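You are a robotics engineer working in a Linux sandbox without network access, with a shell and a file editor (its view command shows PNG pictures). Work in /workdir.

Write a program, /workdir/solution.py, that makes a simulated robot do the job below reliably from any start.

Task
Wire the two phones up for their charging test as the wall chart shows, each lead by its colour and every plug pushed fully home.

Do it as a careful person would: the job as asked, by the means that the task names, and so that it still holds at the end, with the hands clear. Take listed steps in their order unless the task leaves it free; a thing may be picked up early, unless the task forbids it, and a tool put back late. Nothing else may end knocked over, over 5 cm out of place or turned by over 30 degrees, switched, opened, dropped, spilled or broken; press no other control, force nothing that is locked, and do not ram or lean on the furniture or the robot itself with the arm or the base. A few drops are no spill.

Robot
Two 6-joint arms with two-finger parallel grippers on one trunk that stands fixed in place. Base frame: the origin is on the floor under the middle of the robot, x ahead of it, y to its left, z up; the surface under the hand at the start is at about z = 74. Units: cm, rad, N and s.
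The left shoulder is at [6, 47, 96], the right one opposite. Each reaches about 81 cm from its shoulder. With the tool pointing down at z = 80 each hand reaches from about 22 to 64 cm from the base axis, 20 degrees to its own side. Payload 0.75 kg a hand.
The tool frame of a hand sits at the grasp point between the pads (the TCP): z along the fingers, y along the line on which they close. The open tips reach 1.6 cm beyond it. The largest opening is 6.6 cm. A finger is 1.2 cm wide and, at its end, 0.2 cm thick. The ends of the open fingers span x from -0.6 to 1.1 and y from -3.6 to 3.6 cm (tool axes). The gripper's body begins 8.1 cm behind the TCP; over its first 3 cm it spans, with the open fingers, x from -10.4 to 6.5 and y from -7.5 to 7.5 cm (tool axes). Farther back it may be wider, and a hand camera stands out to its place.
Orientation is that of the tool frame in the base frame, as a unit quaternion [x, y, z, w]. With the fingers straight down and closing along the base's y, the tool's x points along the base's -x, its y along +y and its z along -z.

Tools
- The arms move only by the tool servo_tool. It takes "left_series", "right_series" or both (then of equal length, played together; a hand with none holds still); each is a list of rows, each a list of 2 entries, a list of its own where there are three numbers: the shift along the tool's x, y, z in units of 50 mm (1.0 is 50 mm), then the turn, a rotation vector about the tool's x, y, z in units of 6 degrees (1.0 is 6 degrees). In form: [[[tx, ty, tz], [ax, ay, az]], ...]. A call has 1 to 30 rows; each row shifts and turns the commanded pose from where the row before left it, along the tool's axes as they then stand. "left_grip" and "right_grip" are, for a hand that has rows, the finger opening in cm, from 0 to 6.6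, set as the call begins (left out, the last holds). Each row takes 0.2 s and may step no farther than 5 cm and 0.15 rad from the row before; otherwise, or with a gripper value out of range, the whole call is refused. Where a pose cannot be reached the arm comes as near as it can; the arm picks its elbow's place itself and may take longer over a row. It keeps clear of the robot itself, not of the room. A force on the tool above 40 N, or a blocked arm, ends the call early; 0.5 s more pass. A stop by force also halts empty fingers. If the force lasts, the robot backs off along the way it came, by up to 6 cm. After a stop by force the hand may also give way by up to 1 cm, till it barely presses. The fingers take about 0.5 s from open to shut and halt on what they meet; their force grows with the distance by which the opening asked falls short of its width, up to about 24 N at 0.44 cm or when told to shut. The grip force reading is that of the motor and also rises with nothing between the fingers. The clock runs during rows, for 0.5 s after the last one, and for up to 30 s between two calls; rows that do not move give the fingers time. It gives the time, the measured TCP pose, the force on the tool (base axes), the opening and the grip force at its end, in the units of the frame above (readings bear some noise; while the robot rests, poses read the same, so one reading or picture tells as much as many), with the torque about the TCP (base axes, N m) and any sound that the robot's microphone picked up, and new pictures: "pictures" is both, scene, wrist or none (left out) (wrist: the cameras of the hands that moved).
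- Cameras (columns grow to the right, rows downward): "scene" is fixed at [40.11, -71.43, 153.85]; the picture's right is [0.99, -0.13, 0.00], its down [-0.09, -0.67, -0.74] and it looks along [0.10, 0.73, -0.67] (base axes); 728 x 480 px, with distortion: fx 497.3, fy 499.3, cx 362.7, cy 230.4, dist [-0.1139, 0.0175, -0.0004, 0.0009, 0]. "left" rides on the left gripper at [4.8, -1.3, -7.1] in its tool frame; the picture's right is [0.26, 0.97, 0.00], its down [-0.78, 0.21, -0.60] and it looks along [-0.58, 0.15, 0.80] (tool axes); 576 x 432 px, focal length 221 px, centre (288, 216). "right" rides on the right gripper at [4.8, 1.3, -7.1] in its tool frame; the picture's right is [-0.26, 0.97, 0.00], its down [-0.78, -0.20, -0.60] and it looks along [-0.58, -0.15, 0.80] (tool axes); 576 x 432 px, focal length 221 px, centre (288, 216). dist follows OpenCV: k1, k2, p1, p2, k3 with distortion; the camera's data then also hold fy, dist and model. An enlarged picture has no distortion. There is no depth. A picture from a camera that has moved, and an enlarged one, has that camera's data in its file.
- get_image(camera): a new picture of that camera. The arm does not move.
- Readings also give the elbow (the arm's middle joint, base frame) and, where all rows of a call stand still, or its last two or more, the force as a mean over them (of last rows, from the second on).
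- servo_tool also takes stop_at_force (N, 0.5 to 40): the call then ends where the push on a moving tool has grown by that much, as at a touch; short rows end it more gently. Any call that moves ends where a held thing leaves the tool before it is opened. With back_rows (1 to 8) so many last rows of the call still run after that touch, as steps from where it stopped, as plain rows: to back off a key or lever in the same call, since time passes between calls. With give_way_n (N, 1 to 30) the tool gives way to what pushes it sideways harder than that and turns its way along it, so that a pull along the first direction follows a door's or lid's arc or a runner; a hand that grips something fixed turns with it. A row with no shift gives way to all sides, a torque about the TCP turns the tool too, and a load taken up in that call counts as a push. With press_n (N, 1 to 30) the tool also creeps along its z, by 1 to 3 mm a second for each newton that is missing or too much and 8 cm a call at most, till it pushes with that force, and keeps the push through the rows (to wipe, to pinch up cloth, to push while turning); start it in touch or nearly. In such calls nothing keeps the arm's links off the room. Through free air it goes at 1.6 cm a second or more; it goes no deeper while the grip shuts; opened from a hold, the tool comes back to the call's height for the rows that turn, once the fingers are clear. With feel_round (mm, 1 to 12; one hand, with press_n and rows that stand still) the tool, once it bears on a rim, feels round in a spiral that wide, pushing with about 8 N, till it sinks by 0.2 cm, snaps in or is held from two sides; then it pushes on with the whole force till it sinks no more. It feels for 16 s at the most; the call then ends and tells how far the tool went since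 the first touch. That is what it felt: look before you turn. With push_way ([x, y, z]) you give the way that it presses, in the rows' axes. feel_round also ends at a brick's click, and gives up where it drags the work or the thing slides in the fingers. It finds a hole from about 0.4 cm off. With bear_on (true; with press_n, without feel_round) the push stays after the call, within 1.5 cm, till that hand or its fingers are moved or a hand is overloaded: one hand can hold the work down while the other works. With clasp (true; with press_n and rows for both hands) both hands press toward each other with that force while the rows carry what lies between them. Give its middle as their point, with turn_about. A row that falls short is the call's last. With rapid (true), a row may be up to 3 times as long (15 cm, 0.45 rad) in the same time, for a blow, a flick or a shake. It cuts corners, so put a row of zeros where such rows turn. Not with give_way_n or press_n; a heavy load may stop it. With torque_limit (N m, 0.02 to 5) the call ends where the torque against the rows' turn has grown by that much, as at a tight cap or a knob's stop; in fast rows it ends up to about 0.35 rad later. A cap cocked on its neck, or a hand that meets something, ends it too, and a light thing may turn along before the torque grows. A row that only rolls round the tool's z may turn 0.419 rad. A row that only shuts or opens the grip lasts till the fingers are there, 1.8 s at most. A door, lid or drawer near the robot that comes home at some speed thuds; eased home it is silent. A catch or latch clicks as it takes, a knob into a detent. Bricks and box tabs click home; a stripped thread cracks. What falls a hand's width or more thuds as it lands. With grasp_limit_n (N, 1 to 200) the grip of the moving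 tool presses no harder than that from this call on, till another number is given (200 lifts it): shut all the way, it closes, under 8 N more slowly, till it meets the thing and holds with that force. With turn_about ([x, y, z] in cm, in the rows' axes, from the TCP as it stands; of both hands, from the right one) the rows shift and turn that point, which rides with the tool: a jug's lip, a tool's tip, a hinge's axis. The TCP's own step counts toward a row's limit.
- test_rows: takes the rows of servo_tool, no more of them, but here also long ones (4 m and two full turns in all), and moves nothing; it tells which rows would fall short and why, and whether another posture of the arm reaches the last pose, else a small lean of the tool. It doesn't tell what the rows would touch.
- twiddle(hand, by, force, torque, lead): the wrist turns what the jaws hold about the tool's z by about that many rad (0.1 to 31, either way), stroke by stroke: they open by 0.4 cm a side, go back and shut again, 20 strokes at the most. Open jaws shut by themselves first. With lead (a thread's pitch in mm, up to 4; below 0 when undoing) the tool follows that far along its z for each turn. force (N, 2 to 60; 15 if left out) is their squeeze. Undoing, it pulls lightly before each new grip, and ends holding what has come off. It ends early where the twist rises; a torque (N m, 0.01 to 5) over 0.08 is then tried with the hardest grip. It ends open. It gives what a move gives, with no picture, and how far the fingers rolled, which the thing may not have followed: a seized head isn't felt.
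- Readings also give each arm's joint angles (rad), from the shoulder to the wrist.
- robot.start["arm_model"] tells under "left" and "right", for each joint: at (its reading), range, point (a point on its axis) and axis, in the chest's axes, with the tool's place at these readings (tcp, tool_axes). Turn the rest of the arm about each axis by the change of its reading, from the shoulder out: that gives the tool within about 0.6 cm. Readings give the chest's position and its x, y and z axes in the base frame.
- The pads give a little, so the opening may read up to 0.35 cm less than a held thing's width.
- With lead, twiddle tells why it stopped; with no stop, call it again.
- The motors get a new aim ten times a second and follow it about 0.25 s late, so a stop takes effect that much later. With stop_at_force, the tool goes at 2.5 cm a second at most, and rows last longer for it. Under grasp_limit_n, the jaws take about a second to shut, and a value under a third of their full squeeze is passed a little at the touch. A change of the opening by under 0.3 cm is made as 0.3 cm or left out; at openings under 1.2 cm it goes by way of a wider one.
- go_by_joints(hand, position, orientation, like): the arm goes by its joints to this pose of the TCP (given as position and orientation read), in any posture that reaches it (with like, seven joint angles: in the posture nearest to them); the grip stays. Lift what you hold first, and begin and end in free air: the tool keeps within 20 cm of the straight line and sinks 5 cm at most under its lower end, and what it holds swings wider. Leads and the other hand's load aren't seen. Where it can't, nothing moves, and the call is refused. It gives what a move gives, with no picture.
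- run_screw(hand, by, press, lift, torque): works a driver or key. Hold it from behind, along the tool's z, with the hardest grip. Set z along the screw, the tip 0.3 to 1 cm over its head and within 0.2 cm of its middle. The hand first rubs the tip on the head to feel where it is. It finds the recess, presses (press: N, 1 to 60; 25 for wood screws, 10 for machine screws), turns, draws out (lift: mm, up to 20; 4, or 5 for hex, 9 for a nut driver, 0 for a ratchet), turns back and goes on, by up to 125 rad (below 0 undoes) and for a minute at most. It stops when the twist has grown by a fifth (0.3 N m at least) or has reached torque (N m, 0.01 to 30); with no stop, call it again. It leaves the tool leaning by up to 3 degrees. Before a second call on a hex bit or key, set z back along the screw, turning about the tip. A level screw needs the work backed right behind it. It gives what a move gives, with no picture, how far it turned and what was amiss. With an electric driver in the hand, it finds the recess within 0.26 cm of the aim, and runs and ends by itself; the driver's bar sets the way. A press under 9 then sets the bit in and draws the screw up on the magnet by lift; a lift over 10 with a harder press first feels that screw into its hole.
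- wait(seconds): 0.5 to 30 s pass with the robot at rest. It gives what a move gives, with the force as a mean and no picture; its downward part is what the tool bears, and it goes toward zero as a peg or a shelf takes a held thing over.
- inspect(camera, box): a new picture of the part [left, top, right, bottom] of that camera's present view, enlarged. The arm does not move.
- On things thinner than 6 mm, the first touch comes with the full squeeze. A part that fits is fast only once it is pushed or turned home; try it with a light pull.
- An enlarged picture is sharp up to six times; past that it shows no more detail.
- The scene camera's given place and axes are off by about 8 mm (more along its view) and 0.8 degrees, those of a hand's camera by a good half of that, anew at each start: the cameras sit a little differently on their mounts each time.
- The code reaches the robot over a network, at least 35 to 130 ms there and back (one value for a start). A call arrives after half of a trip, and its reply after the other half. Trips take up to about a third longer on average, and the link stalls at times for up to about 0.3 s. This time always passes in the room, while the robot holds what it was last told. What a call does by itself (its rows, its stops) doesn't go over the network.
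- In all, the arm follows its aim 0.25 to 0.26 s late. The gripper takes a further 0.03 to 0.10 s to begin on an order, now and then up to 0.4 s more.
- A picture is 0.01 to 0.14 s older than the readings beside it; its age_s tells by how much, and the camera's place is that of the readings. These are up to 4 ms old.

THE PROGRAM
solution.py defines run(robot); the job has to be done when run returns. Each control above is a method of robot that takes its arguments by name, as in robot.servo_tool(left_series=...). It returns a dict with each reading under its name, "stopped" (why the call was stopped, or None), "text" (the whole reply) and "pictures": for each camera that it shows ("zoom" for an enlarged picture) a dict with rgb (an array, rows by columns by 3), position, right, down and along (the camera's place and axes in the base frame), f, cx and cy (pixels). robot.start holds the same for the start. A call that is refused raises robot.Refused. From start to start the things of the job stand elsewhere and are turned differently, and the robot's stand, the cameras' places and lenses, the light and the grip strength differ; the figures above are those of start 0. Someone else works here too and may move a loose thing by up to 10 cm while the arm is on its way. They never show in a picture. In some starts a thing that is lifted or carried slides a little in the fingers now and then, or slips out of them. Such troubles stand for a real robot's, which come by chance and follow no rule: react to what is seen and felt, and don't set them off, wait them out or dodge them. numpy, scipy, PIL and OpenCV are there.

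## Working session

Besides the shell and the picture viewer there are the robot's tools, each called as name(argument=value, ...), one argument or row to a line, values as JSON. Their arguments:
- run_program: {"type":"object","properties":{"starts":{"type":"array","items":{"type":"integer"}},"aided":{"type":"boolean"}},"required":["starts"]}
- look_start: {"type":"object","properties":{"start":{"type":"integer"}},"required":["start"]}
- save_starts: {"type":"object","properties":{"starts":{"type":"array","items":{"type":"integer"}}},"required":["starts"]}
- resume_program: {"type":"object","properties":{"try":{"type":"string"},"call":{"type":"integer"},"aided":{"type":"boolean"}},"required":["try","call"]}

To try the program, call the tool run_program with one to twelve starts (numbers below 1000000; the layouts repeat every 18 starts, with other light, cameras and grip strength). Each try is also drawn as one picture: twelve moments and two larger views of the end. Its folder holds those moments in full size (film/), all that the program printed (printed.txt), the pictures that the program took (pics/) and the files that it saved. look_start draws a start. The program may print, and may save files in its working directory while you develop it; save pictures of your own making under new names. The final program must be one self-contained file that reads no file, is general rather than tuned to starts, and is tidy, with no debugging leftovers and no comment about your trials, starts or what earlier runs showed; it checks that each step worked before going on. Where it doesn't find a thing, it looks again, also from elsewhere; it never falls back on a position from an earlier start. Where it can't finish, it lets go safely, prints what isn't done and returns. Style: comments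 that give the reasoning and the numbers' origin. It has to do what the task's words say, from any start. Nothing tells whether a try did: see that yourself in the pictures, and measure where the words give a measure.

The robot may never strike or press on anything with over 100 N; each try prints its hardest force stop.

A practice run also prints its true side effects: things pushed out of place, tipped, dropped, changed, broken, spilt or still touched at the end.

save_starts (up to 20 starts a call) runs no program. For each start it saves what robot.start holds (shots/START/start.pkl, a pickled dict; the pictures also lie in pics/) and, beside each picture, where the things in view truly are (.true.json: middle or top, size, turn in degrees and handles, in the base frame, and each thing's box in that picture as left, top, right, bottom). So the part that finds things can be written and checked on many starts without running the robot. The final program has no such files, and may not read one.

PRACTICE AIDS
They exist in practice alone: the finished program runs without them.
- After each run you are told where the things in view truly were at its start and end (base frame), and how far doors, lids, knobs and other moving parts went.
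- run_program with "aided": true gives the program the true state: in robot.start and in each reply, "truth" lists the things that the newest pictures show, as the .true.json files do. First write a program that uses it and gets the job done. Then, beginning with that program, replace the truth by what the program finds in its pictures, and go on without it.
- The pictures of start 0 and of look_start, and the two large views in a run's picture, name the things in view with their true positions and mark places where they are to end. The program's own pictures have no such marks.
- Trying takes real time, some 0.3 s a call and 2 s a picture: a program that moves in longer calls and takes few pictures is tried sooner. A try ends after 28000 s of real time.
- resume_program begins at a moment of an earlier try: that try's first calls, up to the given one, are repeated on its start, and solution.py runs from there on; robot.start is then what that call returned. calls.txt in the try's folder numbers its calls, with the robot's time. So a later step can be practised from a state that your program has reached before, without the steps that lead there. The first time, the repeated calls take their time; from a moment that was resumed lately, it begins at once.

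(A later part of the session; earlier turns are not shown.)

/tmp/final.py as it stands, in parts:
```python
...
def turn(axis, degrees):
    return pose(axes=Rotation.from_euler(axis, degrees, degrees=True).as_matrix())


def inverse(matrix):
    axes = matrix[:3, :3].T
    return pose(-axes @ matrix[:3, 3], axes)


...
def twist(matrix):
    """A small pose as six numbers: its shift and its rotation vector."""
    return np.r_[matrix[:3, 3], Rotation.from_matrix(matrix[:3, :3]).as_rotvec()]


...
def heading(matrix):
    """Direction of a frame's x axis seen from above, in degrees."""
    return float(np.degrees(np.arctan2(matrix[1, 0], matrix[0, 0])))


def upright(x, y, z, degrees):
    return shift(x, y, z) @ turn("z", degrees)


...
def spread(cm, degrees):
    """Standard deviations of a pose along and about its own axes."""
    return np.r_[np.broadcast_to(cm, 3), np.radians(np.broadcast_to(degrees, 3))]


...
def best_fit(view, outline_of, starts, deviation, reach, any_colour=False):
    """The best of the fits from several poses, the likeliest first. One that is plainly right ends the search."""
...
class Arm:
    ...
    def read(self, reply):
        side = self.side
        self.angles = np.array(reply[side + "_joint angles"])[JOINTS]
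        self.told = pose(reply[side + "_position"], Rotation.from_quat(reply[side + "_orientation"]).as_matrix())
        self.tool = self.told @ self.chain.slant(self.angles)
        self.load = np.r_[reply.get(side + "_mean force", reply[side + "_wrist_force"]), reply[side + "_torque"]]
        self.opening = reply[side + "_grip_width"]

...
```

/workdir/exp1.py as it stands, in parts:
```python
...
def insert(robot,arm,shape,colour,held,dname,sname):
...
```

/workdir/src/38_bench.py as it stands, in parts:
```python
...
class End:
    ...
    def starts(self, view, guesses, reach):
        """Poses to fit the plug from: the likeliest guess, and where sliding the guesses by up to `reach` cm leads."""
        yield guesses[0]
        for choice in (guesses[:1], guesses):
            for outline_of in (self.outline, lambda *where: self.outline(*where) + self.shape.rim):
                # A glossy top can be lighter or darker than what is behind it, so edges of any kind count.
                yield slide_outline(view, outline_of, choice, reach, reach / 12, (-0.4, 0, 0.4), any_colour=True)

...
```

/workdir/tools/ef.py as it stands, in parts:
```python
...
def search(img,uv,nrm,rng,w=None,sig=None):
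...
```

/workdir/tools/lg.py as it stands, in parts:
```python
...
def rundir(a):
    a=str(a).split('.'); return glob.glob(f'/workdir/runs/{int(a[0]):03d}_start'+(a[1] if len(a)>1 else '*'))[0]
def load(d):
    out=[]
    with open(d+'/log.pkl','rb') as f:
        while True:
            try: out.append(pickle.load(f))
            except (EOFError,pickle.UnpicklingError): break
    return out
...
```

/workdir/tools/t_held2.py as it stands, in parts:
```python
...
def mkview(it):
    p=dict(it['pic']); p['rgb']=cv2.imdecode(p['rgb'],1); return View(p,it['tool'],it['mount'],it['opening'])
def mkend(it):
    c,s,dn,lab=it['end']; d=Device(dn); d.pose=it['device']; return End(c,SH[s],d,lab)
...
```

```bash
cd /workdir && python3 - <<'E'
import sys; sys.path.insert(0,'tools')
from lg import *
import numpy as np
L=load(rundir('34.112'))
for n in (135,137,139,140):
    r=L[n]
    rep=r[3] if len(r)>3 else r[-1]
    print(n,r[1],{k:rep[k] for k in rep if k in('left_position','left_orientation','left_wrist_force','left_torque','left_grip_width','left_joint angles')})
    if n==139: print(np.round(np.array(r[2]['left_series']).reshape(-1,6),2))
for n in (136,138,149):
    rep=L[n][3]
    for t in rep.get('truth',[]):
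        if 'black' in t['name'] or 'red' in t['name']: print(n,t)
E
python3 tools/lg.py 34.112 3 0.8 136 138 149
```

```text
135 servo_tool {'left_position': [35.55, 16.75, 84.88], 'left_orientation': [0.453, 0.881, -0.02, 0.134], 'left_wrist_force': [0.4, -0.7, 2.3], 'left_torque': [0.06, 0.02, 0.05], 'left_grip_width': 2.91, 'left_joint angles': [0.822, 0.276, 0.0, 1.986, -0.093, 0.616, -0.059]}
137 servo_tool {'left_position': [36.19, 14.89, 77.7], 'left_orientation': [0.465, 0.868, 0.003, 0.172], 'left_wrist_force': [-0.8, -0.6, 0.7], 'left_torque': [0.05, 0.01, 0.05], 'left_grip_width': 2.91, 'left_joint angles': [0.876, 0.476, 0.0, 1.991, -0.372, 0.377, 0.218]}
139 servo_tool {'left_position': [35.62, 15.65, 76.06], 'left_orientation': [0.469, 0.867, 0.012, 0.167], 'left_wrist_force': [-1.3, 1.7, 4.5], 'left_torque': [-0.1, 0.05, 0.01], 'left_grip_width': 2.86, 'left_joint angles': [0.881, 0.506, 0.0, 2.018, -0.443, 0.346, 0.288]}
[[ 0.48  0.07 -0.    0.04  0.48 -0.09]
 [ 0.    0.    0.    0.    0.    0.  ]
 [-0.19 -0.07  0.06 -0.   -0.21  0.07]
 [-0.14 -0.06  0.07  0.   -0.17  0.05]
 [-0.01 -0.03  0.11  0.01 -0.04  0.02]
 [ 0.03 -0.02  0.11  0.01 -0.    0.  ]
 [ 0.03 -0.03  0.11  0.01 -0.    0.  ]
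 [ 0.    0.    0.    0.    0.    0.  ]
 [ 0.    0.    0.    0.    0.    0.  ]
 [ 0.    0.    0.    0.    0.    0.  ]]
140 servo_tool {'left_position': [35.28, 16.68, 93.17], 'left_orientation': [0.449, 0.877, 0.034, 0.169], 'left_wrist_force': [0.8, -0.1, -2.0], 'left_torque': [-0.03, 0.01, 0.03], 'left_grip_width': 2.91, 'left_joint angles': [0.895, 0.119, 0.0, 1.904, -0.265, 0.852, 0.098]}
136 {'name': 'red lead', 'centre': [32.4, 2.7, 74.3], 'corners': [[25.8, 5.0, 74.2], [25.6, -0.5, 74.2], [41.7, -0.5, 74.5], [41.6, 7.2, 74.5]], 'top_z': 74.6}
136 {'name': 'red banana plug', 'centre': [44.2, 7.4, 74.5], 'size': [1.1, 1.1, 5.3], 'yaw': -86.0, 'tilt': 90, 'foot_top_z': [74.0, 75.1]}
136 {'name': 'red banana plug', 'centre': [44.2, -0.5, 74.5], 'size': [1.1, 1.1, 5.3], 'yaw': -89.0, 'tilt': 90, 'foot_top_z': [74.0, 75.1]}
136 {'name': 'black lead', 'centre': [34.3, 29.9, 75.2], 'corners': [[27.3, 30.2, 74.2], [35.1, 18.1, 74.6], [47.4, 32.7, 78.0], [32.8, 35.5, 74.8]], 'top_z': 78.0}
136 {'name': 'black banana plug', 'centre': [49.9, 33.1, 78.0], 'size': [1.1, 1.1, 5.3], 'yaw': -83.0, 'tilt': 90, 'foot_top_z': [77.4, 78.6]}
136 {'name': 'black banana plug', 'centre': [36.8, 16.3, 74.5], 'size': [1.1, 1.1, 5.3], 'yaw': -138.0, 'tilt': 90, 'foot_top_z': [74.0, 75.1]}
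138 {'name': 'red lead', 'centre': [32.4, 2.7, 74.3], 'corners': [[25.8, 5.0, 74.2], [25.6, -0.5, 74.2], [41.7, -0.5, 74.5], [41.6, 7.2, 74.5]], 'top_z': 74.6}
138 {'name': 'red banana plug', 'centre': [44.2, 7.4, 74.5], 'size': [1.1, 1.1, 5.3], 'yaw': -86.0, 'tilt': 90, 'foot_top_z': [74.0, 75.1]}
138 {'name': 'red banana plug', 'centre': [44.2, -0.5, 74.5], 'size': [1.1, 1.1, 5.3], 'yaw': -89.0, 'tilt': 90, 'foot_top_z': [74.0, 75.1]}
138 {'name': 'black lead', 'centre': [34.3, 29.9, 75.2], 'corners': [[27.3, 30.2, 74.2], [35.1, 18.1, 74.6], [47.4, 32.7, 78.0], [32.8, 35.5, 74.8]], 'top_z': 78.0}
138 {'name': 'black banana plug', 'centre': [49.9, 33.1, 78.0], 'size': [1.1, 1.1, 5.3], 'yaw': -83.0, 'tilt': 90, 'foot_top_z': [77.4, 78.6]}
138 {'name': 'black banana plug', 'centre': [36.8, 16.3, 74.5], 'size': [1.1, 1.1, 5.3], 'yaw': -138.0, 'tilt': 90, 'foot_top_z': [74.0, 75.1]}
149 {'name': 'red lead', 'centre': [32.4, 2.7, 74.3], 'corners': [[25.8, 5.0, 74.2], [25.6, -0.5, 74.2], [41.7, -0.5, 74.5], [41.6, 7.2, 74.5]], 'top_z': 74.6}
149 {'name': 'red banana plug', 'centre': [44.2, 7.4, 74.5], 'size': [1.1, 1.1, 5.3], 'yaw': -86.0, 'tilt': 90, 'foot_top_z': [74.0, 75.1]}
149 {'name': 'red banana plug', 'centre': [44.2, -0.5, 74.5], 'size': [1.1, 1.1, 5.3], 'yaw': -89.0, 'tilt': 90, 'foot_top_z': [74.0, 75.1]}
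149 {'name': 'black lead', 'centre': [34.3, 29.9, 75.2], 'corners': [[27.3, 30.2, 74.2], [35.1, 18.1, 74.6], [47.4, 32.7, 78.0], [32.8, 35.5, 74.8]], 'top_z': 78.0}
149 {'name': 'black banana plug', 'centre': [49.9, 33.1, 78.0], 'size': [1.1, 1.1, 5.3], 'yaw': -83.0, 'tilt': 90, 'foot_top_z': [77.4, 78.6]}
149 {'name': 'black banana plug', 'centre': [36.8, 16.3, 74.5], 'size': [1.1, 1.1, 5.3], 'yaw': -138.0, 'tilt': 90, 'foot_top_z': [74.0, 75.1]}
```

View /workdir/view/a.png

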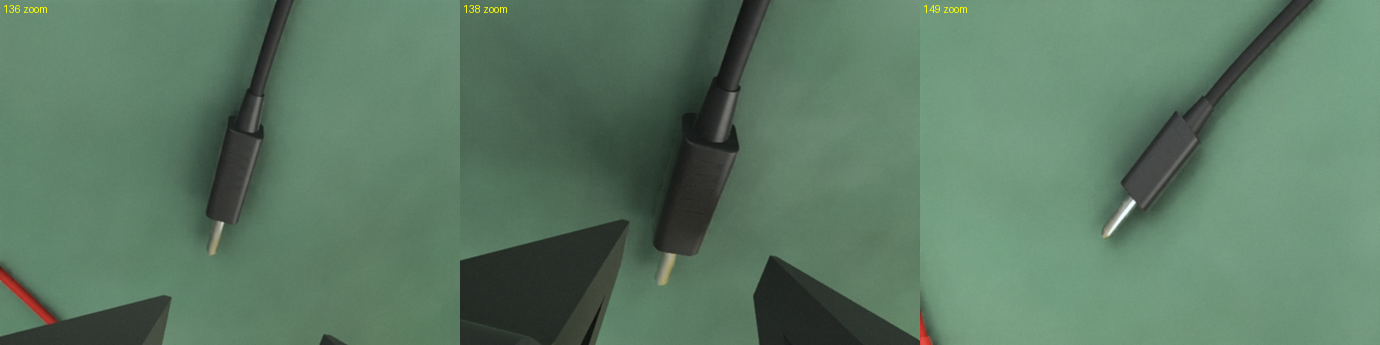

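```bash
cd /workdir && cat tools/off.py | head -60; cat tools/t_lying2.py; sed -n 65,245p src/20_view.py
```

```text
"""offline: exec the solution + dev helpers"""
import sys,glob; sys.path.insert(0,'/workdir/tools')
exec(''.join(open(f).read() for f in sorted(glob.glob('/workdir/src/[0-9]*.py'))+['/workdir/tools/dev.py']))
from lg import load,getpic; from mont import mont
class FakeRobot:
    def __init__(s,start): s.start=start

def states(r):
    f=open(f'/workdir/runs/{r}/states.pkl','rb'); ST={}
    try:
        while True:
            n,*st=pickle.load(f); ST[n]=st
    except EOFError: pass
    return ST
exec(open('/workdir/tools/t_held2.py').read().split("if __name__")[0])
R=[]; rng=np.random.default_rng(0)
for f in sorted(glob.glob('sets/03*.pkl')):
    last=-9
    for it in pickle.load(open(f,'rb')):
        if it['kind']!='lying': continue
        v=mkview(it); e=mkend(it); h=mkhand(v); first=it['n']-last>2; last=it['n']
        if first: guess=upright(*(it['fit'][:3,3]-it['off']),heading(it['fit'])+rng.normal()*2)
        fit=h.see_plug(e,guess,2.0 if first else 0.6); d=(fit.pose-guess)[:3,3]
        if fit.share>0.55 and (first or fit.share>.6): guess=fit.pose
        T=it['true']; E=np.r_[carry(inverse(T)@fit.pose,(-1.8,0,0))+(1.8,0,0),err(fit.pose,T,e.shape)[3:]] if T is not None else np.full(5,np.nan)
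        R.append((f[9:-4],it['n'],first,e.colour,e.shape.name[:4],fit.share,E,d))
for col,sh in sorted({r[3:5] for r in R}):
    for first in(True,False):
        X=[r for r in R if r[3:5]==(col,sh) and r[2]==first]; E=np.array([r[6] for r in X]); E=E[~np.isnan(E[:,0])]; m=np.median(E,0)
        print(col,sh,int(first),len(X),'share',np.percentile([r[5] for r in X],[5,50]),'med',m,'p90',np.percentile(np.abs(E-m),90,axis=0))
for r in R:
    if r[5]<.7 or np.abs(r[6][:3]).max()>.6 or np.abs(r[6][3:]).max()>4: print(*r[:5],round(r[5],2),r[6],r[7])
class Outline:
    """Points on a thing's edges, in its own frame.

    Each has the edge's direction (the inside lies to its left, as the camera
    sees it), colour weights that tell inside from outside, and a part name.
    """

    def __init__(self, points, tangents, weights, part):
        self.points = np.asarray(points, float).reshape(-1, 3)
        self.tangents = np.broadcast_to(tangents, self.points.shape)
        self.weights = np.broadcast_to(weights, self.points.shape)
        self.parts = np.broadcast_to(part, len(self.points))

    def __add__(self, other):
        return Outline(*(np.concatenate([a, b]) for a, b in zip(self.columns(), other.columns())))

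    def __getitem__(self, chosen):
        return Outline(*(column[chosen] for column in self.columns()))

    def columns(self):
        return self.points, self.tangents, self.weights, self.parts


def line(start, end, count, weights, part, span=(0.06, 0.94)):
    start, end = np.array(start, float), np.array(end, float)
    along = np.linspace(*span, count)[:, None]
    return Outline(start + along * (end - start), unit(end - start), weights, part)


def rectangle(y, z, width, height, counts, weights, part):
    """A rectangle about (y, z) on a front, which is the plane x = 0 seen from -x."""
    corners = [(0, y + a * width / 2, z + b * height / 2) for a, b in ((1, -1), (-1, -1), (-1, 1), (1, 1))]
    sides = [line(corners[k], corners[(k + 1) % 4], counts[k % 2], weights, part, (0.12, 0.88))
             for k in range(4)]
    return sum(sides[1:], sides[0])


def circle(y, z, radius, count, weights, part):
    angle = np.arange(count) * 2 * np.pi / count
    zero = np.zeros(count)
    return Outline(np.c_[zero, y - radius * np.cos(angle), z + radius * np.sin(angle)],
                   np.c_[zero, np.sin(angle), np.cos(angle)], weights, part)


def normals_in(view, points, tangents):
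    """Pixels of edge points, and the direction in the picture that leads outside."""
    pixels = view.pixels(points)
    along = unit(view.pixels(points + 0.01 * tangents) - pixels)
    return pixels, np.stack([-along[..., 1], along[..., 0]], -1)


def sample(image, pixels):
    """Values of an image at a 2-D array of pixel places."""
    return cv2.remap(image, np.asarray(pixels, np.float32), None, cv2.INTER_LINEAR,
                     borderMode=cv2.BORDER_REPLICATE)


def find_edges(view, pixels, normals, weights, reach, any_colour=False):
    """Along each normal, the offset of the likeliest edge, and whether there is one.

    With `any_colour`, a step of any other kind than the expected one also counts, though less.
    """
    offsets = np.arange(-reach - 3, reach + 3.01, 0.5)
    across = pixels[:, None] + offsets[None, :, None] * normals[:, None]
    sideways = normals[:, None, ::-1] * (1, -1)
    profile = sum(sample(view.rgb, across + k * sideways) for k in (-1.5, -0.5, 0.5, 1.5)) / 4
    slopes = gaussian_filter1d(profile, 2.2, axis=1, order=1, mode="nearest")
    slope = np.einsum("nsk,nk->ns", slopes, weights)
    if any_colour:
        slope = np.minimum(slope, -0.6 * np.linalg.norm(slopes, axis=2))
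    # Scaled so that a sharp step gives its height as a share of the local brightness.
    level = gaussian_filter1d(profile.max(2), 5, axis=1, mode="nearest").mean(1, keepdims=True)
    step = -6.5 * slope / (level + 15)
    peak = np.zeros(step.shape, bool)
    peak[:, 4:-4] = (step[:, 4:-4] >= step[:, 3:-5]) & (step[:, 4:-4] > step[:, 5:-3])
    peak &= step > 0.09
    merit = np.where(peak, np.sqrt(np.abs(step)) * np.exp(-0.5 * (offsets / reach) ** 2), 0)
    best = np.clip(merit.argmax(1), 1, len(offsets) - 2)
    before, top, after = (step[np.arange(len(best)), best + k] for k in (-1, 0, 1))
    fraction = np.clip(0.5 * (before - after) / (before - 2 * top + after - 1e-9), -1, 1)
    return offsets[best] + 0.5 * fraction, merit.max(1) > 0


class Fit:
    """A fitted pose, with the count and the share of the edge points that agree with it."""

    def __init__(self, where, agree):
        self.pose = where
        self.count = int(agree.sum())
        self.share = self.count / max(1, len(agree))


def slide_outline(view, outline_of, guesses, reach, step, depths=(0,), any_colour=False):
    """The pose near one of the `guesses` whose outline best meets the picture's edges, by trying all.

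    Each is shifted across the line of sight by up to `reach` in steps of
    `step`, and along it by each of `depths` (all cm). The likeliest guess comes first.
    """
    steps = np.arange(-round(reach / step), round(reach / step) + 1) * step
    best, found, image = -np.inf, guesses[0], None
    for rank, guess in enumerate(guesses):
        outline = outline_of(view, guess)
        outline = outline[view.inside(view.pixels(carry(guess, outline.points)), -60)]
        if len(outline.points) < 5:
            continue
        outline = outline[::1 + len(outline.points) // 100]
        points = carry(guess, outline.points)
        if image is None:
            sight = points.mean(0) - view.eye
            right = unit(np.cross(sight, (0.01, 0, 1)))
            shifts = spots(steps, steps, depths) @ np.array([right, np.cross(unit(sight), right), unit(sight)])
            width = max(1.5, step * view.f / np.linalg.norm(sight))
            image = cv2.GaussianBlur(view.rgb, (0, 0), width / 2)
        normals = normals_in(view, points, outline.tangents @ guess[:3, :3].T)[1]
        pixels = view.pixels(points + shifts[:, None])
        inner, outer = sample(image, pixels - width * normals), sample(image, pixels + width * normals)
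        contrast = np.sum((inner - outer) * outline.weights, 2)
        if any_colour:
            contrast = np.maximum(contrast, 0.6 * np.linalg.norm(inner - outer, axis=2))
        contrast /= np.maximum(inner, outer).max(2) + 15
        score = np.mean(np.clip(contrast, -0.25, 0.25) * view.inside(pixels), axis=1)
        # Where the picture leaves it open, as along parallel edges, the first guess should stand.
        score -= 0.007 * np.linalg.norm(shifts, axis=1) / reach + 0.001 * rank
        if score.max() > best:
            best, found = score.max(), pose(shifts[score.argmax()]) @ guess
    return found


def fit_outline(view, outline_of, guess, deviation, reach, any_colour=False, start=None):
    """Move a thing from `start`, or else from `guess`, till its outline lies on the picture's edges.

    outline_of(view, pose) gives the edge points that can be seen. `deviation`
    says how well the guess is trusted; `reach` (cm) is how far from the
    outline edges are sought at first. It then shrinks to about two pixels.
    """
    where = guess if start is None else start
    for stage in (1.0, 0.6, 0.35, 0.2, 0.1, 0.0):
        outline = outline_of(view, where)
        outline = outline[view.inside(view.pixels(carry(where, outline.points)))]
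        if not len(outline.points):
            return Fit(guess, np.array([], bool))
        points = carry(where, outline.points)
        pixels, normals = normals_in(view, points, outline.tangents @ where[:3, :3].T)
        span = max(2.5, stage * reach * view.f / np.median(np.linalg.norm(points - view.eye, axis=1)))
        offsets, found = find_edges(view, pixels, normals, outline.weights, span, any_colour)
        targets = pixels + offsets[:, None] * normals
        for _ in range(4):
            misses = np.sum((targets - view.pixels(carry(where, outline.points))) * normals, 1)
            rates = miss_rates(view, where, outline.points, normals)
            # Cauchy weights drop stray edges. Neighbouring points err alike,
            # so each counts as if it were good to a pixel or so only.
            scale = max(0.6, span / 4)
            trust = found / (1 + (misses / scale) ** 2) / (2 * scale) ** 2
            information = np.diag(deviation ** -2.0) + (rates.T * trust) @ rates
            pull = rates.T @ (trust * misses) - twist(inverse(guess) @ where) / deviation ** 2
            where = where @ untwist(np.linalg.solve(information, pull))
    return Fit(where, found & (np.abs(misses) < 1.2))


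def best_fit(view, outline_of, starts, deviation, reach, any_colour=False):
    """The best of the fits from several poses, the likeliest first. One that is plainly right ends the search."""
    best = None
    for start in starts:
        fit = fit_outline(view, outline_of, start, deviation, reach, any_colour)
        if best is None or fit.share > best.share + 0.04:
            best = fit
        if best.share > 0.9:
            break
    return best


def miss_rates(view, where, points, normals):
    """How fast each point moves along its normal (px) as the thing shifts and turns."""
    local = inverse(view.camera) @ where
    seen = carry(local, points)
    depth = np.maximum(seen[:, 2:], 0.1)
    gradient = np.c_[normals, -np.sum(normals * seen[:, :2], 1, keepdims=True) / depth] * view.f / depth
    gradient = gradient @ local[:3, :3]
    return np.c_[gradient, np.cross(points, gradient)]
```

```bash
cd /workdir && cat tools/t_held2.py | head -50; cat tools/mk2.py; sed -n 1,125p src/30_shapes.py; df -h /workdir | tail -1; du -sh runs
```

```text
exec(open('/workdir/tools/off.py').read())
SH={'banana':BANANA,'wide':WIDE,'small':SMALL}
def note(*a): pass
def keep(f): LAST[:]=[f]
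LAST=[]
def mkview(it):
    p=dict(it['pic']); p['rgb']=cv2.imdecode(p['rgb'],1); return View(p,it['tool'],it['mount'],it['opening'])
def mkend(it):
    c,s,dn,lab=it['end']; d=Device(dn); d.pose=it['device']; return End(c,SH[s],d,lab)
def mkhand(v):
    h=Hand.__new__(Hand); h.tool=v.tool; h.opening=v.opening; h.look_at=lambda *a:v; return h
def err(P,T,sh):
    if T is None: return np.full(5,np.nan)
    e=carry(inverse(T)@P,(sh.tip,0,0))-(sh.tip,0,0); x=T[:3,:3].T@P[:3,0]
    return np.r_[e,np.degrees(np.arcsin(-x[2])),np.degrees(np.arcsin(x[1]))]
def replay(files,verbose=None):
    R=[]
    for f in files:
        held=None; prev=None
        for it in pickle.load(open(f,'rb')):
            if it['kind']=='lying': held=None; continue
            if it['kind']=='socket': continue
            v=mkview(it); e=mkend(it); h=mkhand(v); h.held=it['held0'] if held is None else held; ok=True
            try:
                if it['kind']=='find': h.find_held(e)
                else: ok=h.fit_held(v,e.outline_at_socket,[v.tool@h.held],0.15) if not hasattr(h,'follow') else h.follow(v,e)
            except Setback: ok=False
            held=h.held; R.append((f[5:-4],it['n'],it['kind'],e.colour,e.shape.name[:4],ok,LAST[0].share,err(v.tool@held,it['true'],e.shape)))
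    return R
def summary(R):
    for col,sh in sorted({r[3:5] for r in R}):
        for kind in('find','follow'):
            X=[r for r in R if r[3:5]==(col,sh) and r[2]==kind]; E=np.array([r[7] for r in X]); E=E[~np.isnan(E[:,0])]; m=np.median(E,0)
            print(col,sh,kind,len(X),'fail',sum(not r[5] for r in X),'share',np.percentile([r[6] for r in X],[5,50]),'med',m,'p90',np.percentile(np.abs(E-m),90,axis=0),'gross',int(np.sum(np.abs(E[:,3]-m[3])>3)))
if __name__=='__main__':
    R=replay(sorted(glob.glob('sets/03*.pkl'))); summary(R)
    bad=[r for r in R if not r[5] or abs(r[7][3])>3.5 and r[2]=='find']
    for r in bad[:25]: print(*r[:6],round(r[6],2),r[7])
"""mk2.py RUN...: offline sets of held / lying plug views with the truth (in the calibrated frame)"""
exec(open('/workdir/tools/off.py').read())
import re,os
NAMES={'meter':('charge meter',7),'supply':('bench supply',9.8),'holder':('phone holder',7.6)}
SH={'banana':BANANA,'wide':WIDE,'small':SMALL}
for r in sys.argv[1:]:
    L=load('runs/'+r); ST=states(r); notes={}
    for l in open(f'runs/{r}/notes.txt'):
        if l[0].isdigit(): notes.setdefault(int(l.split()[0]),[]).append(l)
    tr={}; fix=None; cur=None; items=[]; chain=0
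    for n,name,kw,d in L:
        for t in d.get('truth') or []: tr[t['name']]=t
        for l in notes.get(n-1,[]):
            m=re.search(r'(PLAN|ASIDE) (\w+) (\w+).*into (\w+) (MINUS|PLUS|OUT A|OUT B|white phone|blue phone)',l)
            if m: cur=m.groups()[1:]
            if 'CALIBRATED' in l and n in ST:
                a=np.array([ST[n][2][i][0][:2,3] for i in range(3)]); b=np.array([(upright(*tr[NAMES[k][0]]['centre'][:2],74,tr[NAMES[k][0]]['yaw']+90)@shift(-NAMES[k][1]))[:2,3] for k in('supply','meter','holder')])
                A,Bm=a-a.mean(0),b-b.mean(0); ang=np.degrees(np.arctan2(np.sum(Bm[:,0]*A[:,1]-Bm[:,1]*A[:,0]),np.sum(A*Bm)))
                fix=shift(*a.mean(0),0.1)@turn('z',ang)@shift(*-b.mean(0))
        if name not in('inspect','get_image') or cur is None or n not in ST or kw['camera']=='scene': continue
        k=int(kw['camera']=='right'); h0,h1=ST[n-1][0][k],ST[n][0][k]; txt=''.join(notes.get(n,[]))
        if 'SEATED' in txt: cur=None; continue
        kind=None
        if ' plug [' in txt: kind='lying'
        elif h0['held'] is not None: kind=('socket' if np.allclose(h0['held'],h1['held']) and 'held change' not in txt else 'follow') if ' tip ' in txt or 'shifted' in txt else 'find'
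        if not kind: continue
        sh=SH[cur[1]]; pic=list(d['pictures'].values())[0]
        if kind=='lying':
            v=[float(x) for x in re.findall(r'-?\d+\.\d*',txt.split(' plug ')[1])[:9]]; P=untwist(np.r_[v[:3],np.radians(v[3:6])]); ref=P
        else: P=None; ref=h0['tool']@h0['held']
        mid=(sh.tip-sh.length-.9)/2; T=None
        ts=[t for t in d.get('truth') or [] if t['name'].startswith(cur[0]+' '+cur[1])]
        if ts:
            t=min(ts,key=lambda t:np.linalg.norm(carry(fix,t['centre'])-carry(ref,(mid,0,0))))
            T=fix@upright(*t['centre'],t['yaw']+90)@turn('y',90-t['tilt'])@shift(-mid)
        items.append(dict(n=n,kind=kind,end=cur,pic=pic,tool=h0['tool'],mount=h0['mount'],opening=h0['opening'],held0=h0['held'],held1=h1['held'],true=T,fit=P,off=v[6:9] if kind=='lying' else None,
             device=ST[n][2][['supply','meter','holder'].index(cur[2])][0],txt=txt))
    pickle.dump(items,open(f'sets/{r}.pkl','wb')); print(r,len(items))
# ---------------------------------------------------------------------------
# The shapes of the fingers, plugs and devices. The sizes were measured by
# fitting these same shapes to enlarged pictures from several sides.
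# ---------------------------------------------------------------------------

TABLE = 74.0
CORD_WIDTH = 0.4
CORD_LENGTH = 37.0  # between the plugs' sleeves

# A finger in tool axes, y counted outward from the pad. Its end is an edge
# along x; from there it widens and leans outward up to a round knuckle.
FINGER_NEAR, FINGER_FAR = (0.78, 0.0, 1.6), (-0.19, -0.01, 1.59)
FINGER_OUTER, FINGER_BACK, FINGER_SIDE = (0.78, 0.23, 1.6), (-2.66, 0.69, -5.21), (1.82, 2.43, -3.51)
FINGER_BLADE = [FINGER_NEAR, FINGER_FAR, FINGER_OUTER, (-0.19, 0.23, 1.59), FINGER_BACK, FINGER_SIDE,
                (2.12, 0.65, -3.41), (-2.66, 2.6, -5.21)]
FINGER_KNUCKLE = [(x, y, z) for y in (0.78, 2.55) for x, z in
                  [(-2.7, -8.0), (-2.7, -5.3), *((1.6 + 1.23 * np.sin(angle), 1.23 * np.cos(angle) - 5.17)
                                                 for angle in np.linspace(0, np.pi, 9))]]


def hull(corners):
    """The face planes of a convex solid."""
    return np.unique(ConvexHull(corners).equations.round(6), axis=0)


def box_solid(low, high):
    return np.c_[np.vstack([np.eye(3), -np.eye(3)]), np.r_[np.negative(high), low]]


FINGER_SOLIDS = {side: [hull(np.multiply(corners, (1, side, 1))) for corners in (FINGER_BLADE, FINGER_KNUCKLE)]
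                 for side in (-1, 1)}


def finger_outline(opening):
    """The straight edges of both fingers near their ends, in tool axes."""
    pieces = []
    for side in (-1, 1):
        for start, end, count, span in ((FINGER_OUTER, FINGER_SIDE, 14, (0.04, 0.6)),
                                        (FINGER_FAR, FINGER_NEAR, 6, (0.2, 0.8)),
                                        (FINGER_BACK, FINGER_FAR, 18, (0.35, 0.96))):
            start, end = (np.multiply(np.add(p, (0, opening / 2, 0)), (1, side, 1)) for p in (start, end))
            piece = line(start, end, count, DARKER, "finger", span)
            piece.tangents = piece.tangents * -side
            pieces.append(piece)
    return sum(pieces[1:], pieces[0])


def rounded_section(x, width, height, radius):
    angles = (np.repeat(np.arange(4), 4) + np.tile(np.linspace(0, 1, 4), 4)) * np.pi / 2
    corners = np.repeat([(1, 1), (-1, 1), (-1, -1), (1, -1)], 4, axis=0)
    middle = corners * (width / 2 - radius, height / 2 - radius)
    return np.c_[np.full(16, x), middle + radius * np.c_[np.cos(angles), np.sin(angles)]]


class PlugShape:
    """A plug: a rounded body, a metal tip before it and a sleeve on the cord behind.

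    Its frame lies in the middle of the shoulder, which meets the device when
    the plug is home; x points to the tip and y along the body's width.
    """

    SLEEVE = 0.9
    BEVEL = 0.04

    def __init__(self, name, length, width, height, radius, tip, tip_width, tip_height):
        self.name, self.length, self.width, self.height, self.tip = name, length, width, height, tip
        self.round = tip_width == tip_height
        edge = self.BEVEL
        body = [rounded_section(x, width - 2 * less, height - 2 * less, radius - less)
                for x, less in ((0, edge), (-edge, 0), (edge - length, 0), (-length, edge))]
        metal = [rounded_section(x, tip_width - less, tip_height - less,
                                 0.499 * (tip_width - less) if self.round else 0.01)
                 for x, less in ((0, 0), (tip - 0.2, 0), (tip, 0.45 * tip_height))]
        sleeve = [rounded_section(x, size, size, 0.499 * size)
                  for x, size in ((-length, 0.73), (-length - self.SLEEVE, 0.53))]
        self.corners = {"body": np.vstack(body), "tip": np.vstack(metal), "sleeve": np.vstack(sleeve)}
        self.solids = {part: hull(corners) for part, corners in self.corners.items()}
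        # Between the top and the back. It is bevelled, and so it serves to find the plug but not to measure it.
        flat = width / 2 - radius
        self.rim = line((-length, -flat, height / 2), (-length, flat, height / 2), 14, 0.0, "rim")
        self.box = spots((-length - self.SLEEVE, tip), (-width / 2, width / 2), (-height / 2, height / 2))

    def outline(self, view, where, weights):
        """The silhouette of body and sleeve. The metal mirrors its surroundings and is left out."""
        pieces = []
        for part in ("body", "sleeve"):
            corners = self.corners[part]
            pixels = view.pixels(carry(where, corners))
            ring = cv2.convexHull(pixels.astype(np.float32), returnPoints=False)[::-1, 0]
            if len(ring) < 3:
                continue
            # Points evenly spaced round the silhouette, as the picture shows it.
            ring = np.r_[ring, ring[0]]
            run = np.r_[0, np.cumsum(np.linalg.norm(np.diff(pixels[ring], axis=0), axis=1) + 1e-6)]
            places = np.linspace(0, run[-1], 90 if part == "body" else 36, endpoint=False)
            index = np.searchsorted(run, places, side="right") - 1
            start, end = corners[ring[index]], corners[ring[index + 1]]
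            points = start + ((places - run[index]) / np.diff(run)[index])[:, None] * (end - start)
            far = view.eye + 200.0 * unit(carry(where, points) - view.eye)
            other = self.solids["sleeve" if part == "body" else "body"]
            keep = ~view.behind(far, other, where, 0.03) & ~view.behind(far, self.cord(), where)
            keep &= ~view.behind(carry(where, points), self.solids["tip"], where, -0.02)
            names = np.where(points[:, 0] > -0.1, "shoulder", part)
            pieces.append(Outline(points, unit(end - start), weights, names)[keep])
        return sum(pieces, Outline([], (1, 0, 0), weights, "body"))

    def cord(self):
        """Face planes of the first centimetre of cord behind the sleeve."""
        back, half = self.length + self.SLEEVE, CORD_WIDTH / 2 + 0.01
        return box_solid((-back - 1.0, -half, -half), (-back, half, half))


BANANA = PlugShape("banana", 2.8, 1.1, 1.1, 0.23, 1.6, 0.4, 0.4)
WIDE = PlugShape("wide USB", 2.7, 1.7, 0.96, 0.21, 0.9, 1.2, 0.45)
SMALL = PlugShape("small USB", 2.4, 1.3, 0.81, 0.18, 0.65, 0.84, 0.27)

PLUG_WEIGHTS = {"black": LESS_GREEN, "red": REDDER, "blue": BLUER, "white": MORE_BLUE}

# A device's frame lies on the table under the middle of its front, with x
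# pointing into the device and z up. Sockets are given as (y, z) on the front.
SOCKETS = {
    "supply": {"MINUS": (3.0, 4.0), "PLUS": (-3.0, 4.0)},
    "meter": {"MINUS": (7.6, 4.0), "PLUS": (3.04, 4.0), "OUT A": (-2.85, 4.0), "OUT B": (-7.6, 4.0)},
    "holder": {"white phone": (5.5, 4.0), "blue phone": (-5.5, 4.0)},
}
/dev/vda        252G   11G   71G  13% /
8.6G	runs
```

```bash
cd /workdir && python3 tools/mk2.py $(ls runs | grep -E '^03[34]_') 2>&1 | tail -20; cat > /tmp/roll.py <<'E'
exec(open('/workdir/tools/t_held2.py').read().split("if __name__")[0])
for f in sorted(glob.glob('sets/034*.pkl')):
    for it in pickle.load(open(f,'rb')):
        if it['kind']!='lying': continue
        import re
        sh=float(re.findall(r'(\d\.\d+) \d+\s*$',[l for l in it['txt'].splitlines() if ' plug [' in l][0])[0])
        if sh>0.8: continue
        v=mkview(it); e=mkend(it); T=it['true']
        g=upright(*(T if T is not None else it['fit'])[:3,3],heading(T if T is not None else it['fit']))
        out=[]
        rolls=(0,15,30,45,-30,-15) if e.shape.round else (0,22,45,67,90,-67,-45,-22)
        for r in rolls:
            G=g@turn('x',r)
            fit=best_fit(v,e.outline,e.starts(v,[G],1.0),spread(0.3,(6,3,4)),0.15,True)
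            out.append((fit.share,np.degrees(twist(inverse(g)@fit.pose)[3:]),(fit.pose-g)[:3,3]))
        b=max(out,key=lambda o:o[0])
        print(f[9:-4],it['n'],e.colour,e.shape.name[:4],sh,'|',' '.join('%.2f'%o[0] for o in out),'|',np.round(b[1]),np.round(b[2],2),flush=True)
E
timeout 500 python3 /tmp/roll.py
```

```text
033_start0 126
033_start1 127
033_start10 138
033_start14 132
033_start15 135
033_start2 138
033_start5 120
033_start7 181
034_start1003 132
034_start111 122
034_start112 132
034_start116 113
034_start117 125
034_start121 123
034_start133 144
034_start140 152
034_start205 121
034_start318 129
start1003 241 black bana 0.79 | 0.81 0.73 0.71 0.49 0.54 0.79 | [ 4. -0.  0.] [-0.09  0.49 -0.31]
start1003 481 white smal 0.59 | 0.74 0.76 0.41 0.41 0.33 0.51 0.51 0.53 | [21. -1.  1.] [ 0.2  -0.16  0.26]
start1003 483 white smal 0.66 | 0.71 0.81 0.67 0.35 0.37 0.54 0.57 0.61 | [19. -2.  2.] [ 0.18 -0.23  0.13]
start1003 485 white smal 0.52 | 0.63 0.95 0.89 0.36 0.33 0.46 0.57 0.59 | [22. -5.  0.] [ 0.19 -0.25  0.11]
start1003 487 white smal 0.52 | 0.59 1.00 0.90 0.37 0.35 0.59 0.52 0.50 | [24. -6.  1.] [ 0.17 -0.26  0.17]
start1003 489 white smal 0.51 | 0.63 1.00 0.88 0.54 0.34 0.60 0.54 0.60 | [22. -6.  0.] [ 0.16 -0.25  0.16]
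start1003 491 white smal 0.46 | 0.48 0.88 0.86 0.36 0.24 0.62 0.47 0.54 | [25. -6. -0.] [ 0.16 -0.21  0.2 ]
start1003 503 white smal 0.63 | 0.76 0.87 0.59 0.44 0.48 0.54 0.59 0.62 | [19. -1.  1.] [ 0.3  -0.22  0.18]
start1003 505 white smal 0.38 | 0.75 0.77 0.36 0.30 0.41 0.44 0.42 0.40 | [18. -1.  1.] [ 0.26 -0.21  0.17]
start1003 517 white smal 0.65 | 0.76 0.84 0.70 0.44 0.46 0.57 0.57 0.64 | [19. -1.  2.] [ 0.31 -0.18  0.2 ]
start1003 519 white smal 0.39 | 0.46 0.69 0.49 0.49 0.41 0.48 0.35 0.37 | [18. -1.  1.] [ 0.23 -0.21  0.16]
start1003 531 white smal 0.63 | 0.76 0.84 0.58 0.46 0.44 0.54 0.55 0.61 | [19. -1.  1.] [ 0.31 -0.2   0.2 ]
start1003 533 white smal 0.43 | 0.77 0.76 0.33 0.27 0.40 0.46 0.45 0.38 | [17. -1.  1.] [ 0.26 -0.25  0.13]
start1003 545 white smal 0.63 | 0.82 0.87 0.63 0.46 0.51 0.56 0.56 0.64 | [18. -1.  2.] [ 0.3  -0.21  0.17]
start1003 547 white smal 0.46 | 0.50 0.77 0.39 0.34 0.36 0.46 0.45 0.48 | [18. -1.  1.] [ 0.28 -0.23  0.14]
start1003 559 white smal 0.65 | 0.75 0.87 0.65 0.46 0.47 0.53 0.56 0.60 | [18. -1.  2.] [ 0.29 -0.19  0.19]
start1003 561 white smal 0.37 | 0.50 0.73 0.38 0.49 0.46 0.52 0.36 0.42 | [18. -1.  1.] [ 0.23 -0.21  0.15]
start111 340 black bana 0.79 | 0.77 0.79 0.71 0.53 0.48 0.80 | [ 7. -1.  1.] [-0.04 -0.02 -0.06]
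start112 95 black bana 0.8 | 0.80 0.48 0.30 0.44 0.50 0.80 | [-1. -0.  1.] [-0.2  -0.09  0.13]
start112 138 black bana 0.58 | 0.78 0.82 0.68 0.59 0.52 0.74 | [5. 0. 1.] [-0.02 -0.22  0.06]
start112 166 black bana 0.42 | 0.93 0.86 0.86 0.42 0.43 0.92 | [ 3. -1.  1.] [ 0.05 -0.26 -0.17]
start112 278 black bana 0.78 | 0.75 0.66 0.75 0.67 0.59 0.80 | [ 7. -1.  1.] [ 0.04 -0.14  0.02]
start112 578 black bana 0.73 | 0.81 0.88 0.72 0.58 0.46 0.69 | [ 2. -0.  0.] [-0.04 -0.19  0.04]
start117 164 black bana 0.74 | 0.86 0.85 0.61 0.61 0.66 0.86 | [-1. -0.  0.] [-0.3   0.06  0.06]
start121 187 black bana 0.8 | 0.88 0.74 0.73 0.56 0.61 0.91 | [ 3. -2.  1.] [-0.06  0.19 -0.22]
start133 95 black bana 0.67 | 0.68 0.79 0.73 0.47 0.48 0.69 | [9. 1. 1.] [ 0.05  0.2  -0.16]
start133 244 black bana 0.75 | 0.75 0.76 0.43 0.41 0.47 0.75 | [ 0. -1. -0.] [-0.08 -0.02  0.01]
start133 489 blue wide 0.74 | 0.80 0.45 0.34 0.35 0.40 0.33 0.41 0.35 | [ 1. -1.  1.] [-0.11 -0.05  0.03]
start205 96 black bana 0.76 | 0.94 0.85 0.57 0.59 0.94 0.94 | [-1.  0.  1.] [-0.19  0.12  0.12]
start205 471 white smal 0.71 | 0.70 0.87 0.88 0.88 0.35 0.72 0.69 0.72 | [45. -0.  1.] [ 0.19 -0.19 -0.04]
start205 473 white smal 0.58 | 0.62 0.82 0.86 0.83 0.34 0.56 0.57 0.62 | [45. -1.  2.] [ 0.17 -0.21 -0.05]
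start205 477 white smal 0.56 | 0.65 0.96 1.00 0.53 0.59 0.61 0.65 0.63 | [41. -1.  2.] [ 0.17 -0.24 -0.05]
start205 479 white smal 0.56 | 0.59 0.97 0.99 0.64 0.55 0.60 0.62 0.57 | [44. -1.  1.] [ 0.13 -0.24 -0.03]
start205 494 white smal 0.45 | 0.51 0.80 0.83 0.75 0.49 0.40 0.46 0.45 | [45. -0.  1.] [ 0.25 -0.18 -0.04]
start205 506 white smal 0.47 | 0.44 0.76 0.82 0.74 0.43 0.40 0.45 0.47 | [45. -0.  1.] [ 0.22 -0.19 -0.05]
start205 518 white smal 0.44 | 0.51 0.79 0.81 0.76 0.47 0.42 0.45 0.42 | [45. -0.  1.] [ 0.21 -0.16 -0.07]
start318 119 black bana 0.78 | 0.78 0.78 0.64 0.58 0.46 0.77 | [3. 0. 1.] [-0.31  0.11 -0.05]
start318 121 black bana 0.78 | 0.78 0.80 0.55 0.46 0.54 0.77 | [ 0. -0.  0.] [-0.21  0.03  0.03]
start318 172 black bana 0.79 | 0.90 0.89 0.73 0.72 0.79 0.92 | [-1. -2.  1.] [-0.04 -0.01  0.06]
start318 202 black bana 0.73 | 0.78 0.84 0.66 0.64 0.64 0.76 | [3. 1. 1.] [-0.04 -0.09  0.03]
start318 204 black bana 0.8 | 0.93 0.90 0.58 0.59 0.68 0.93 | [-1. -1.  0.] [ 0.   -0.1   0.09]
start318 453 white smal 0.77 | 0.69 0.51 0.38 0.27 0.24 0.30 0.36 0.43 | [-1.  4.  1.] [ 0.12 -0.15 -0.1 ]
start318 488 blue wide 0.68 | 0.56 0.65 0.64 0.64 0.41 0.59 0.65 0.62 | [18. -0.  1.] [-0.22 -0.31  0.64]
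start318 490 blue wide 0.67 | 0.69 0.47 0.55 0.40 0.44 0.45 0.48 0.38 | [-1. -8.  1.] [ 0.89  0.49 -0.57]
start318 492 blue wide 0.66 | 0.71 0.52 0.50 0.43 0.52 0.46 0.53 0.66 | [-2. -7.  0.] [ 0.65  0.27 -0.39]
```

```bash
cd /workdir && cat > /tmp/z.py <<'E'
import glob,re,numpy as np
np.set_printoptions(precision=2,suppress=True,linewidth=200)
R=[]
H={'banana':.55,'wide':.48,'small':.405}
for d in sorted(glob.glob('runs/03[234]_*')):
    cur=None;k=0
    for l in open(d+'/notes.txt'):
        m=re.search(r'(PLAN|ASIDE|DRAW) (\w+) (\w+)',l)
        if m: cur=m.groups()[1:];k=0
        if ' plug [' in l and cur:
            v=[float(x) for x in re.findall(r'-?\d+\.?\d*',l.split(' plug ')[1])]
            # height of the body's middle
            z=v[2]+1.35*np.sin(np.radians(v[4]))-74-H[cur[1]]
            R.append((cur,min(k,2),z,v[3],v[4],v[9],d[5:],l.split()[0]));k+=1
for c in sorted({r[0] for r in R}):
    for k in range(3):
        X=np.array([r[2:6] for r in R if r[0]==c and r[1]==k])
        print(c,k,len(X),'z',np.percentile(X[:,0],[1,10,50,90,99]),'roll',np.percentile(np.abs(X[:,1]),[50,90,99]),'pitch',np.percentile(X[:,2],[1,10,50,90,99]),'share',np.percentile(X[:,3],[2,10,50]))
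for r in R:
    if abs(r[2])>.5 or abs(r[4])>6: print(r[0],r[1],np.array(r[2:6]),r[6:])
E
python3 /tmp/z.py
```

```text
('black', 'banana') 0 78 z [-0.43 -0.25 -0.13  0.03  0.1 ] roll [1.35 3.   4.04] pitch [-3.87 -2.83 -1.65  0.13  0.3 ] share [0.7  0.79 0.92]
('black', 'banana') 1 77 z [-0.2  -0.14  0.04  0.17  0.24] roll [0.5  4.34 6.07] pitch [-6.8  -4.78 -1.    0.4   1.32] share [0.69 0.76 0.9 ]
('black', 'banana') 2 108 z [-0.24  0.01  0.11  0.2   0.23] roll [0.4  1.86 4.28] pitch [-5.63 -2.39 -0.3   0.4   1.48] share [0.7  0.81 0.91]
('blue', 'small') 0 29 z [-0.08 -0.02  0.13  0.24  0.33] roll [0.3  0.8  1.39] pitch [-2.82 -2.52 -1.7  -0.62  0.39] share [0.96 0.98 1.  ]
('blue', 'small') 1 29 z [0.01 0.08 0.18 0.3  0.34] roll [0.2  0.72 0.97] pitch [-2.17 -2.   -1.3  -0.88  0.21] share [0.95 0.97 0.99]
('blue', 'small') 2 41 z [0.05 0.1  0.2  0.32 0.34] roll [0.3 0.6 0.8] pitch [-2.06 -1.7  -1.1  -0.4   0.38] share [0.91 0.93 0.97]
('blue', 'wide') 0 42 z [-0.03  0.02  0.11  0.27  0.34] roll [0.45 1.39 2.15] pitch [-2.5  -2.3  -1.3   0.58  2.96] share [0.83 0.89 0.99]
('blue', 'wide') 1 42 z [0.09 0.16 0.21 0.3  0.37] roll [0.4  1.5  2.09] pitch [-1.98 -1.59 -1.    0.95  5.22] share [0.74 0.84 0.98]
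('blue', 'wide') 2 62 z [0.04 0.11 0.2  0.29 0.4 ] roll [0.5  1.3  2.03] pitch [-2.14 -1.59 -0.9  -0.03  8.27] share [0.69 0.83 0.97]
('red', 'banana') 0 57 z [-0.08  0.    0.11  0.19  0.38] roll [0.5  0.94 1.79] pitch [-1.39 -1.   -0.4   0.1   1.  ] share [0.84 0.95 0.99]
('red', 'banana') 1 57 z [0.06 0.12 0.2  0.26 0.48] roll [0.4  0.84 1.48] pitch [-0.73 -0.24  0.2   0.54  6.51] share [0.95 0.97 0.99]
('red', 'banana') 2 65 z [0.05 0.1  0.2  0.27 0.54] roll [0.3  0.5  1.17] pitch [-0.72 -0.3   0.    0.4   7.02] share [0.84 0.96 0.99]
('white', 'small') 0 62 z [-0.15  0.05  0.24  0.42  0.54] roll [0.25 1.9  4.25] pitch [-1.54 -1.2  -0.6   0.69  1.82] share [0.45 0.63 1.  ]
('white', 'small') 1 58 z [-0.11  0.08  0.26  0.36  0.38] roll [0.3  2.48 5.04] pitch [-2.54 -1.36 -0.9   0.16  1.63] share [0.38 0.64 0.97]
('white', 'small') 2 69 z [-0.47  0.03  0.21  0.36  0.42] roll [0.3  1.92 5.25] pitch [-4.06 -2.44 -1.   -0.3   1.34] share [0.51 0.85 0.96]
('white', 'wide') 0 43 z [0.06 0.1  0.2  0.33 0.42] roll [0.3  0.5  0.82] pitch [-1.36 -1.18 -0.8   0.78  1.55] share [0.9  0.93 1.  ]
('white', 'wide') 1 43 z [0.07 0.11 0.23 0.33 0.38] roll [0.2  0.58 0.96] pitch [-1.4  -1.2  -0.6   0.96  1.79] share [0.88 0.89 0.97]
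('white', 'wide') 2 54 z [0.04 0.11 0.22 0.29 0.38] roll [0.25 0.57 0.99] pitch [-4.42 -1.37 -0.8   0.07  1.63] share [0.81 0.86 0.97]
('red', 'banana') 1 [ 0.63 -2.1  13.9   1.  ] ('032_start6', '210')
('red', 'banana') 2 [ 0.61 -2.   13.8   1.  ] ('032_start6', '212')
('white', 'small') 2 [ 0.03  7.7  -6.1   0.96] ('033_start7', '584')
('white', 'small') 0 [0.53 3.9  2.   0.59] ('034_start1003', '481')
('white', 'small') 0 [ 0.54  0.5  -0.2   0.63] ('034_start1003', '503')
('black', 'banana') 0 [-0.59  4.5  -5.1   0.91] ('034_start112', '136')
('black', 'banana') 1 [-0.21  6.6  -8.7   0.58] ('034_start112', '138')
('black', 'banana') 1 [-0.14  4.3  -6.2   0.73] ('034_start112', '578')
('black', 'banana') 2 [-0.21  1.8  -8.8   0.95] ('034_start140', '440')
('white', 'small') 2 [-0.53 -4.1  -3.1   0.56] ('034_start205', '479')
('blue', 'wide') 1 [ 0.38 -1.5   7.6   0.68] ('034_start318', '488')
('blue', 'wide') 2 [ 0.44 -2.4   9.    0.67] ('034_start318', '490')
('blue', 'wide') 2 [ 0.37 -1.8   7.8   0.66] ('034_start318', '492')
```

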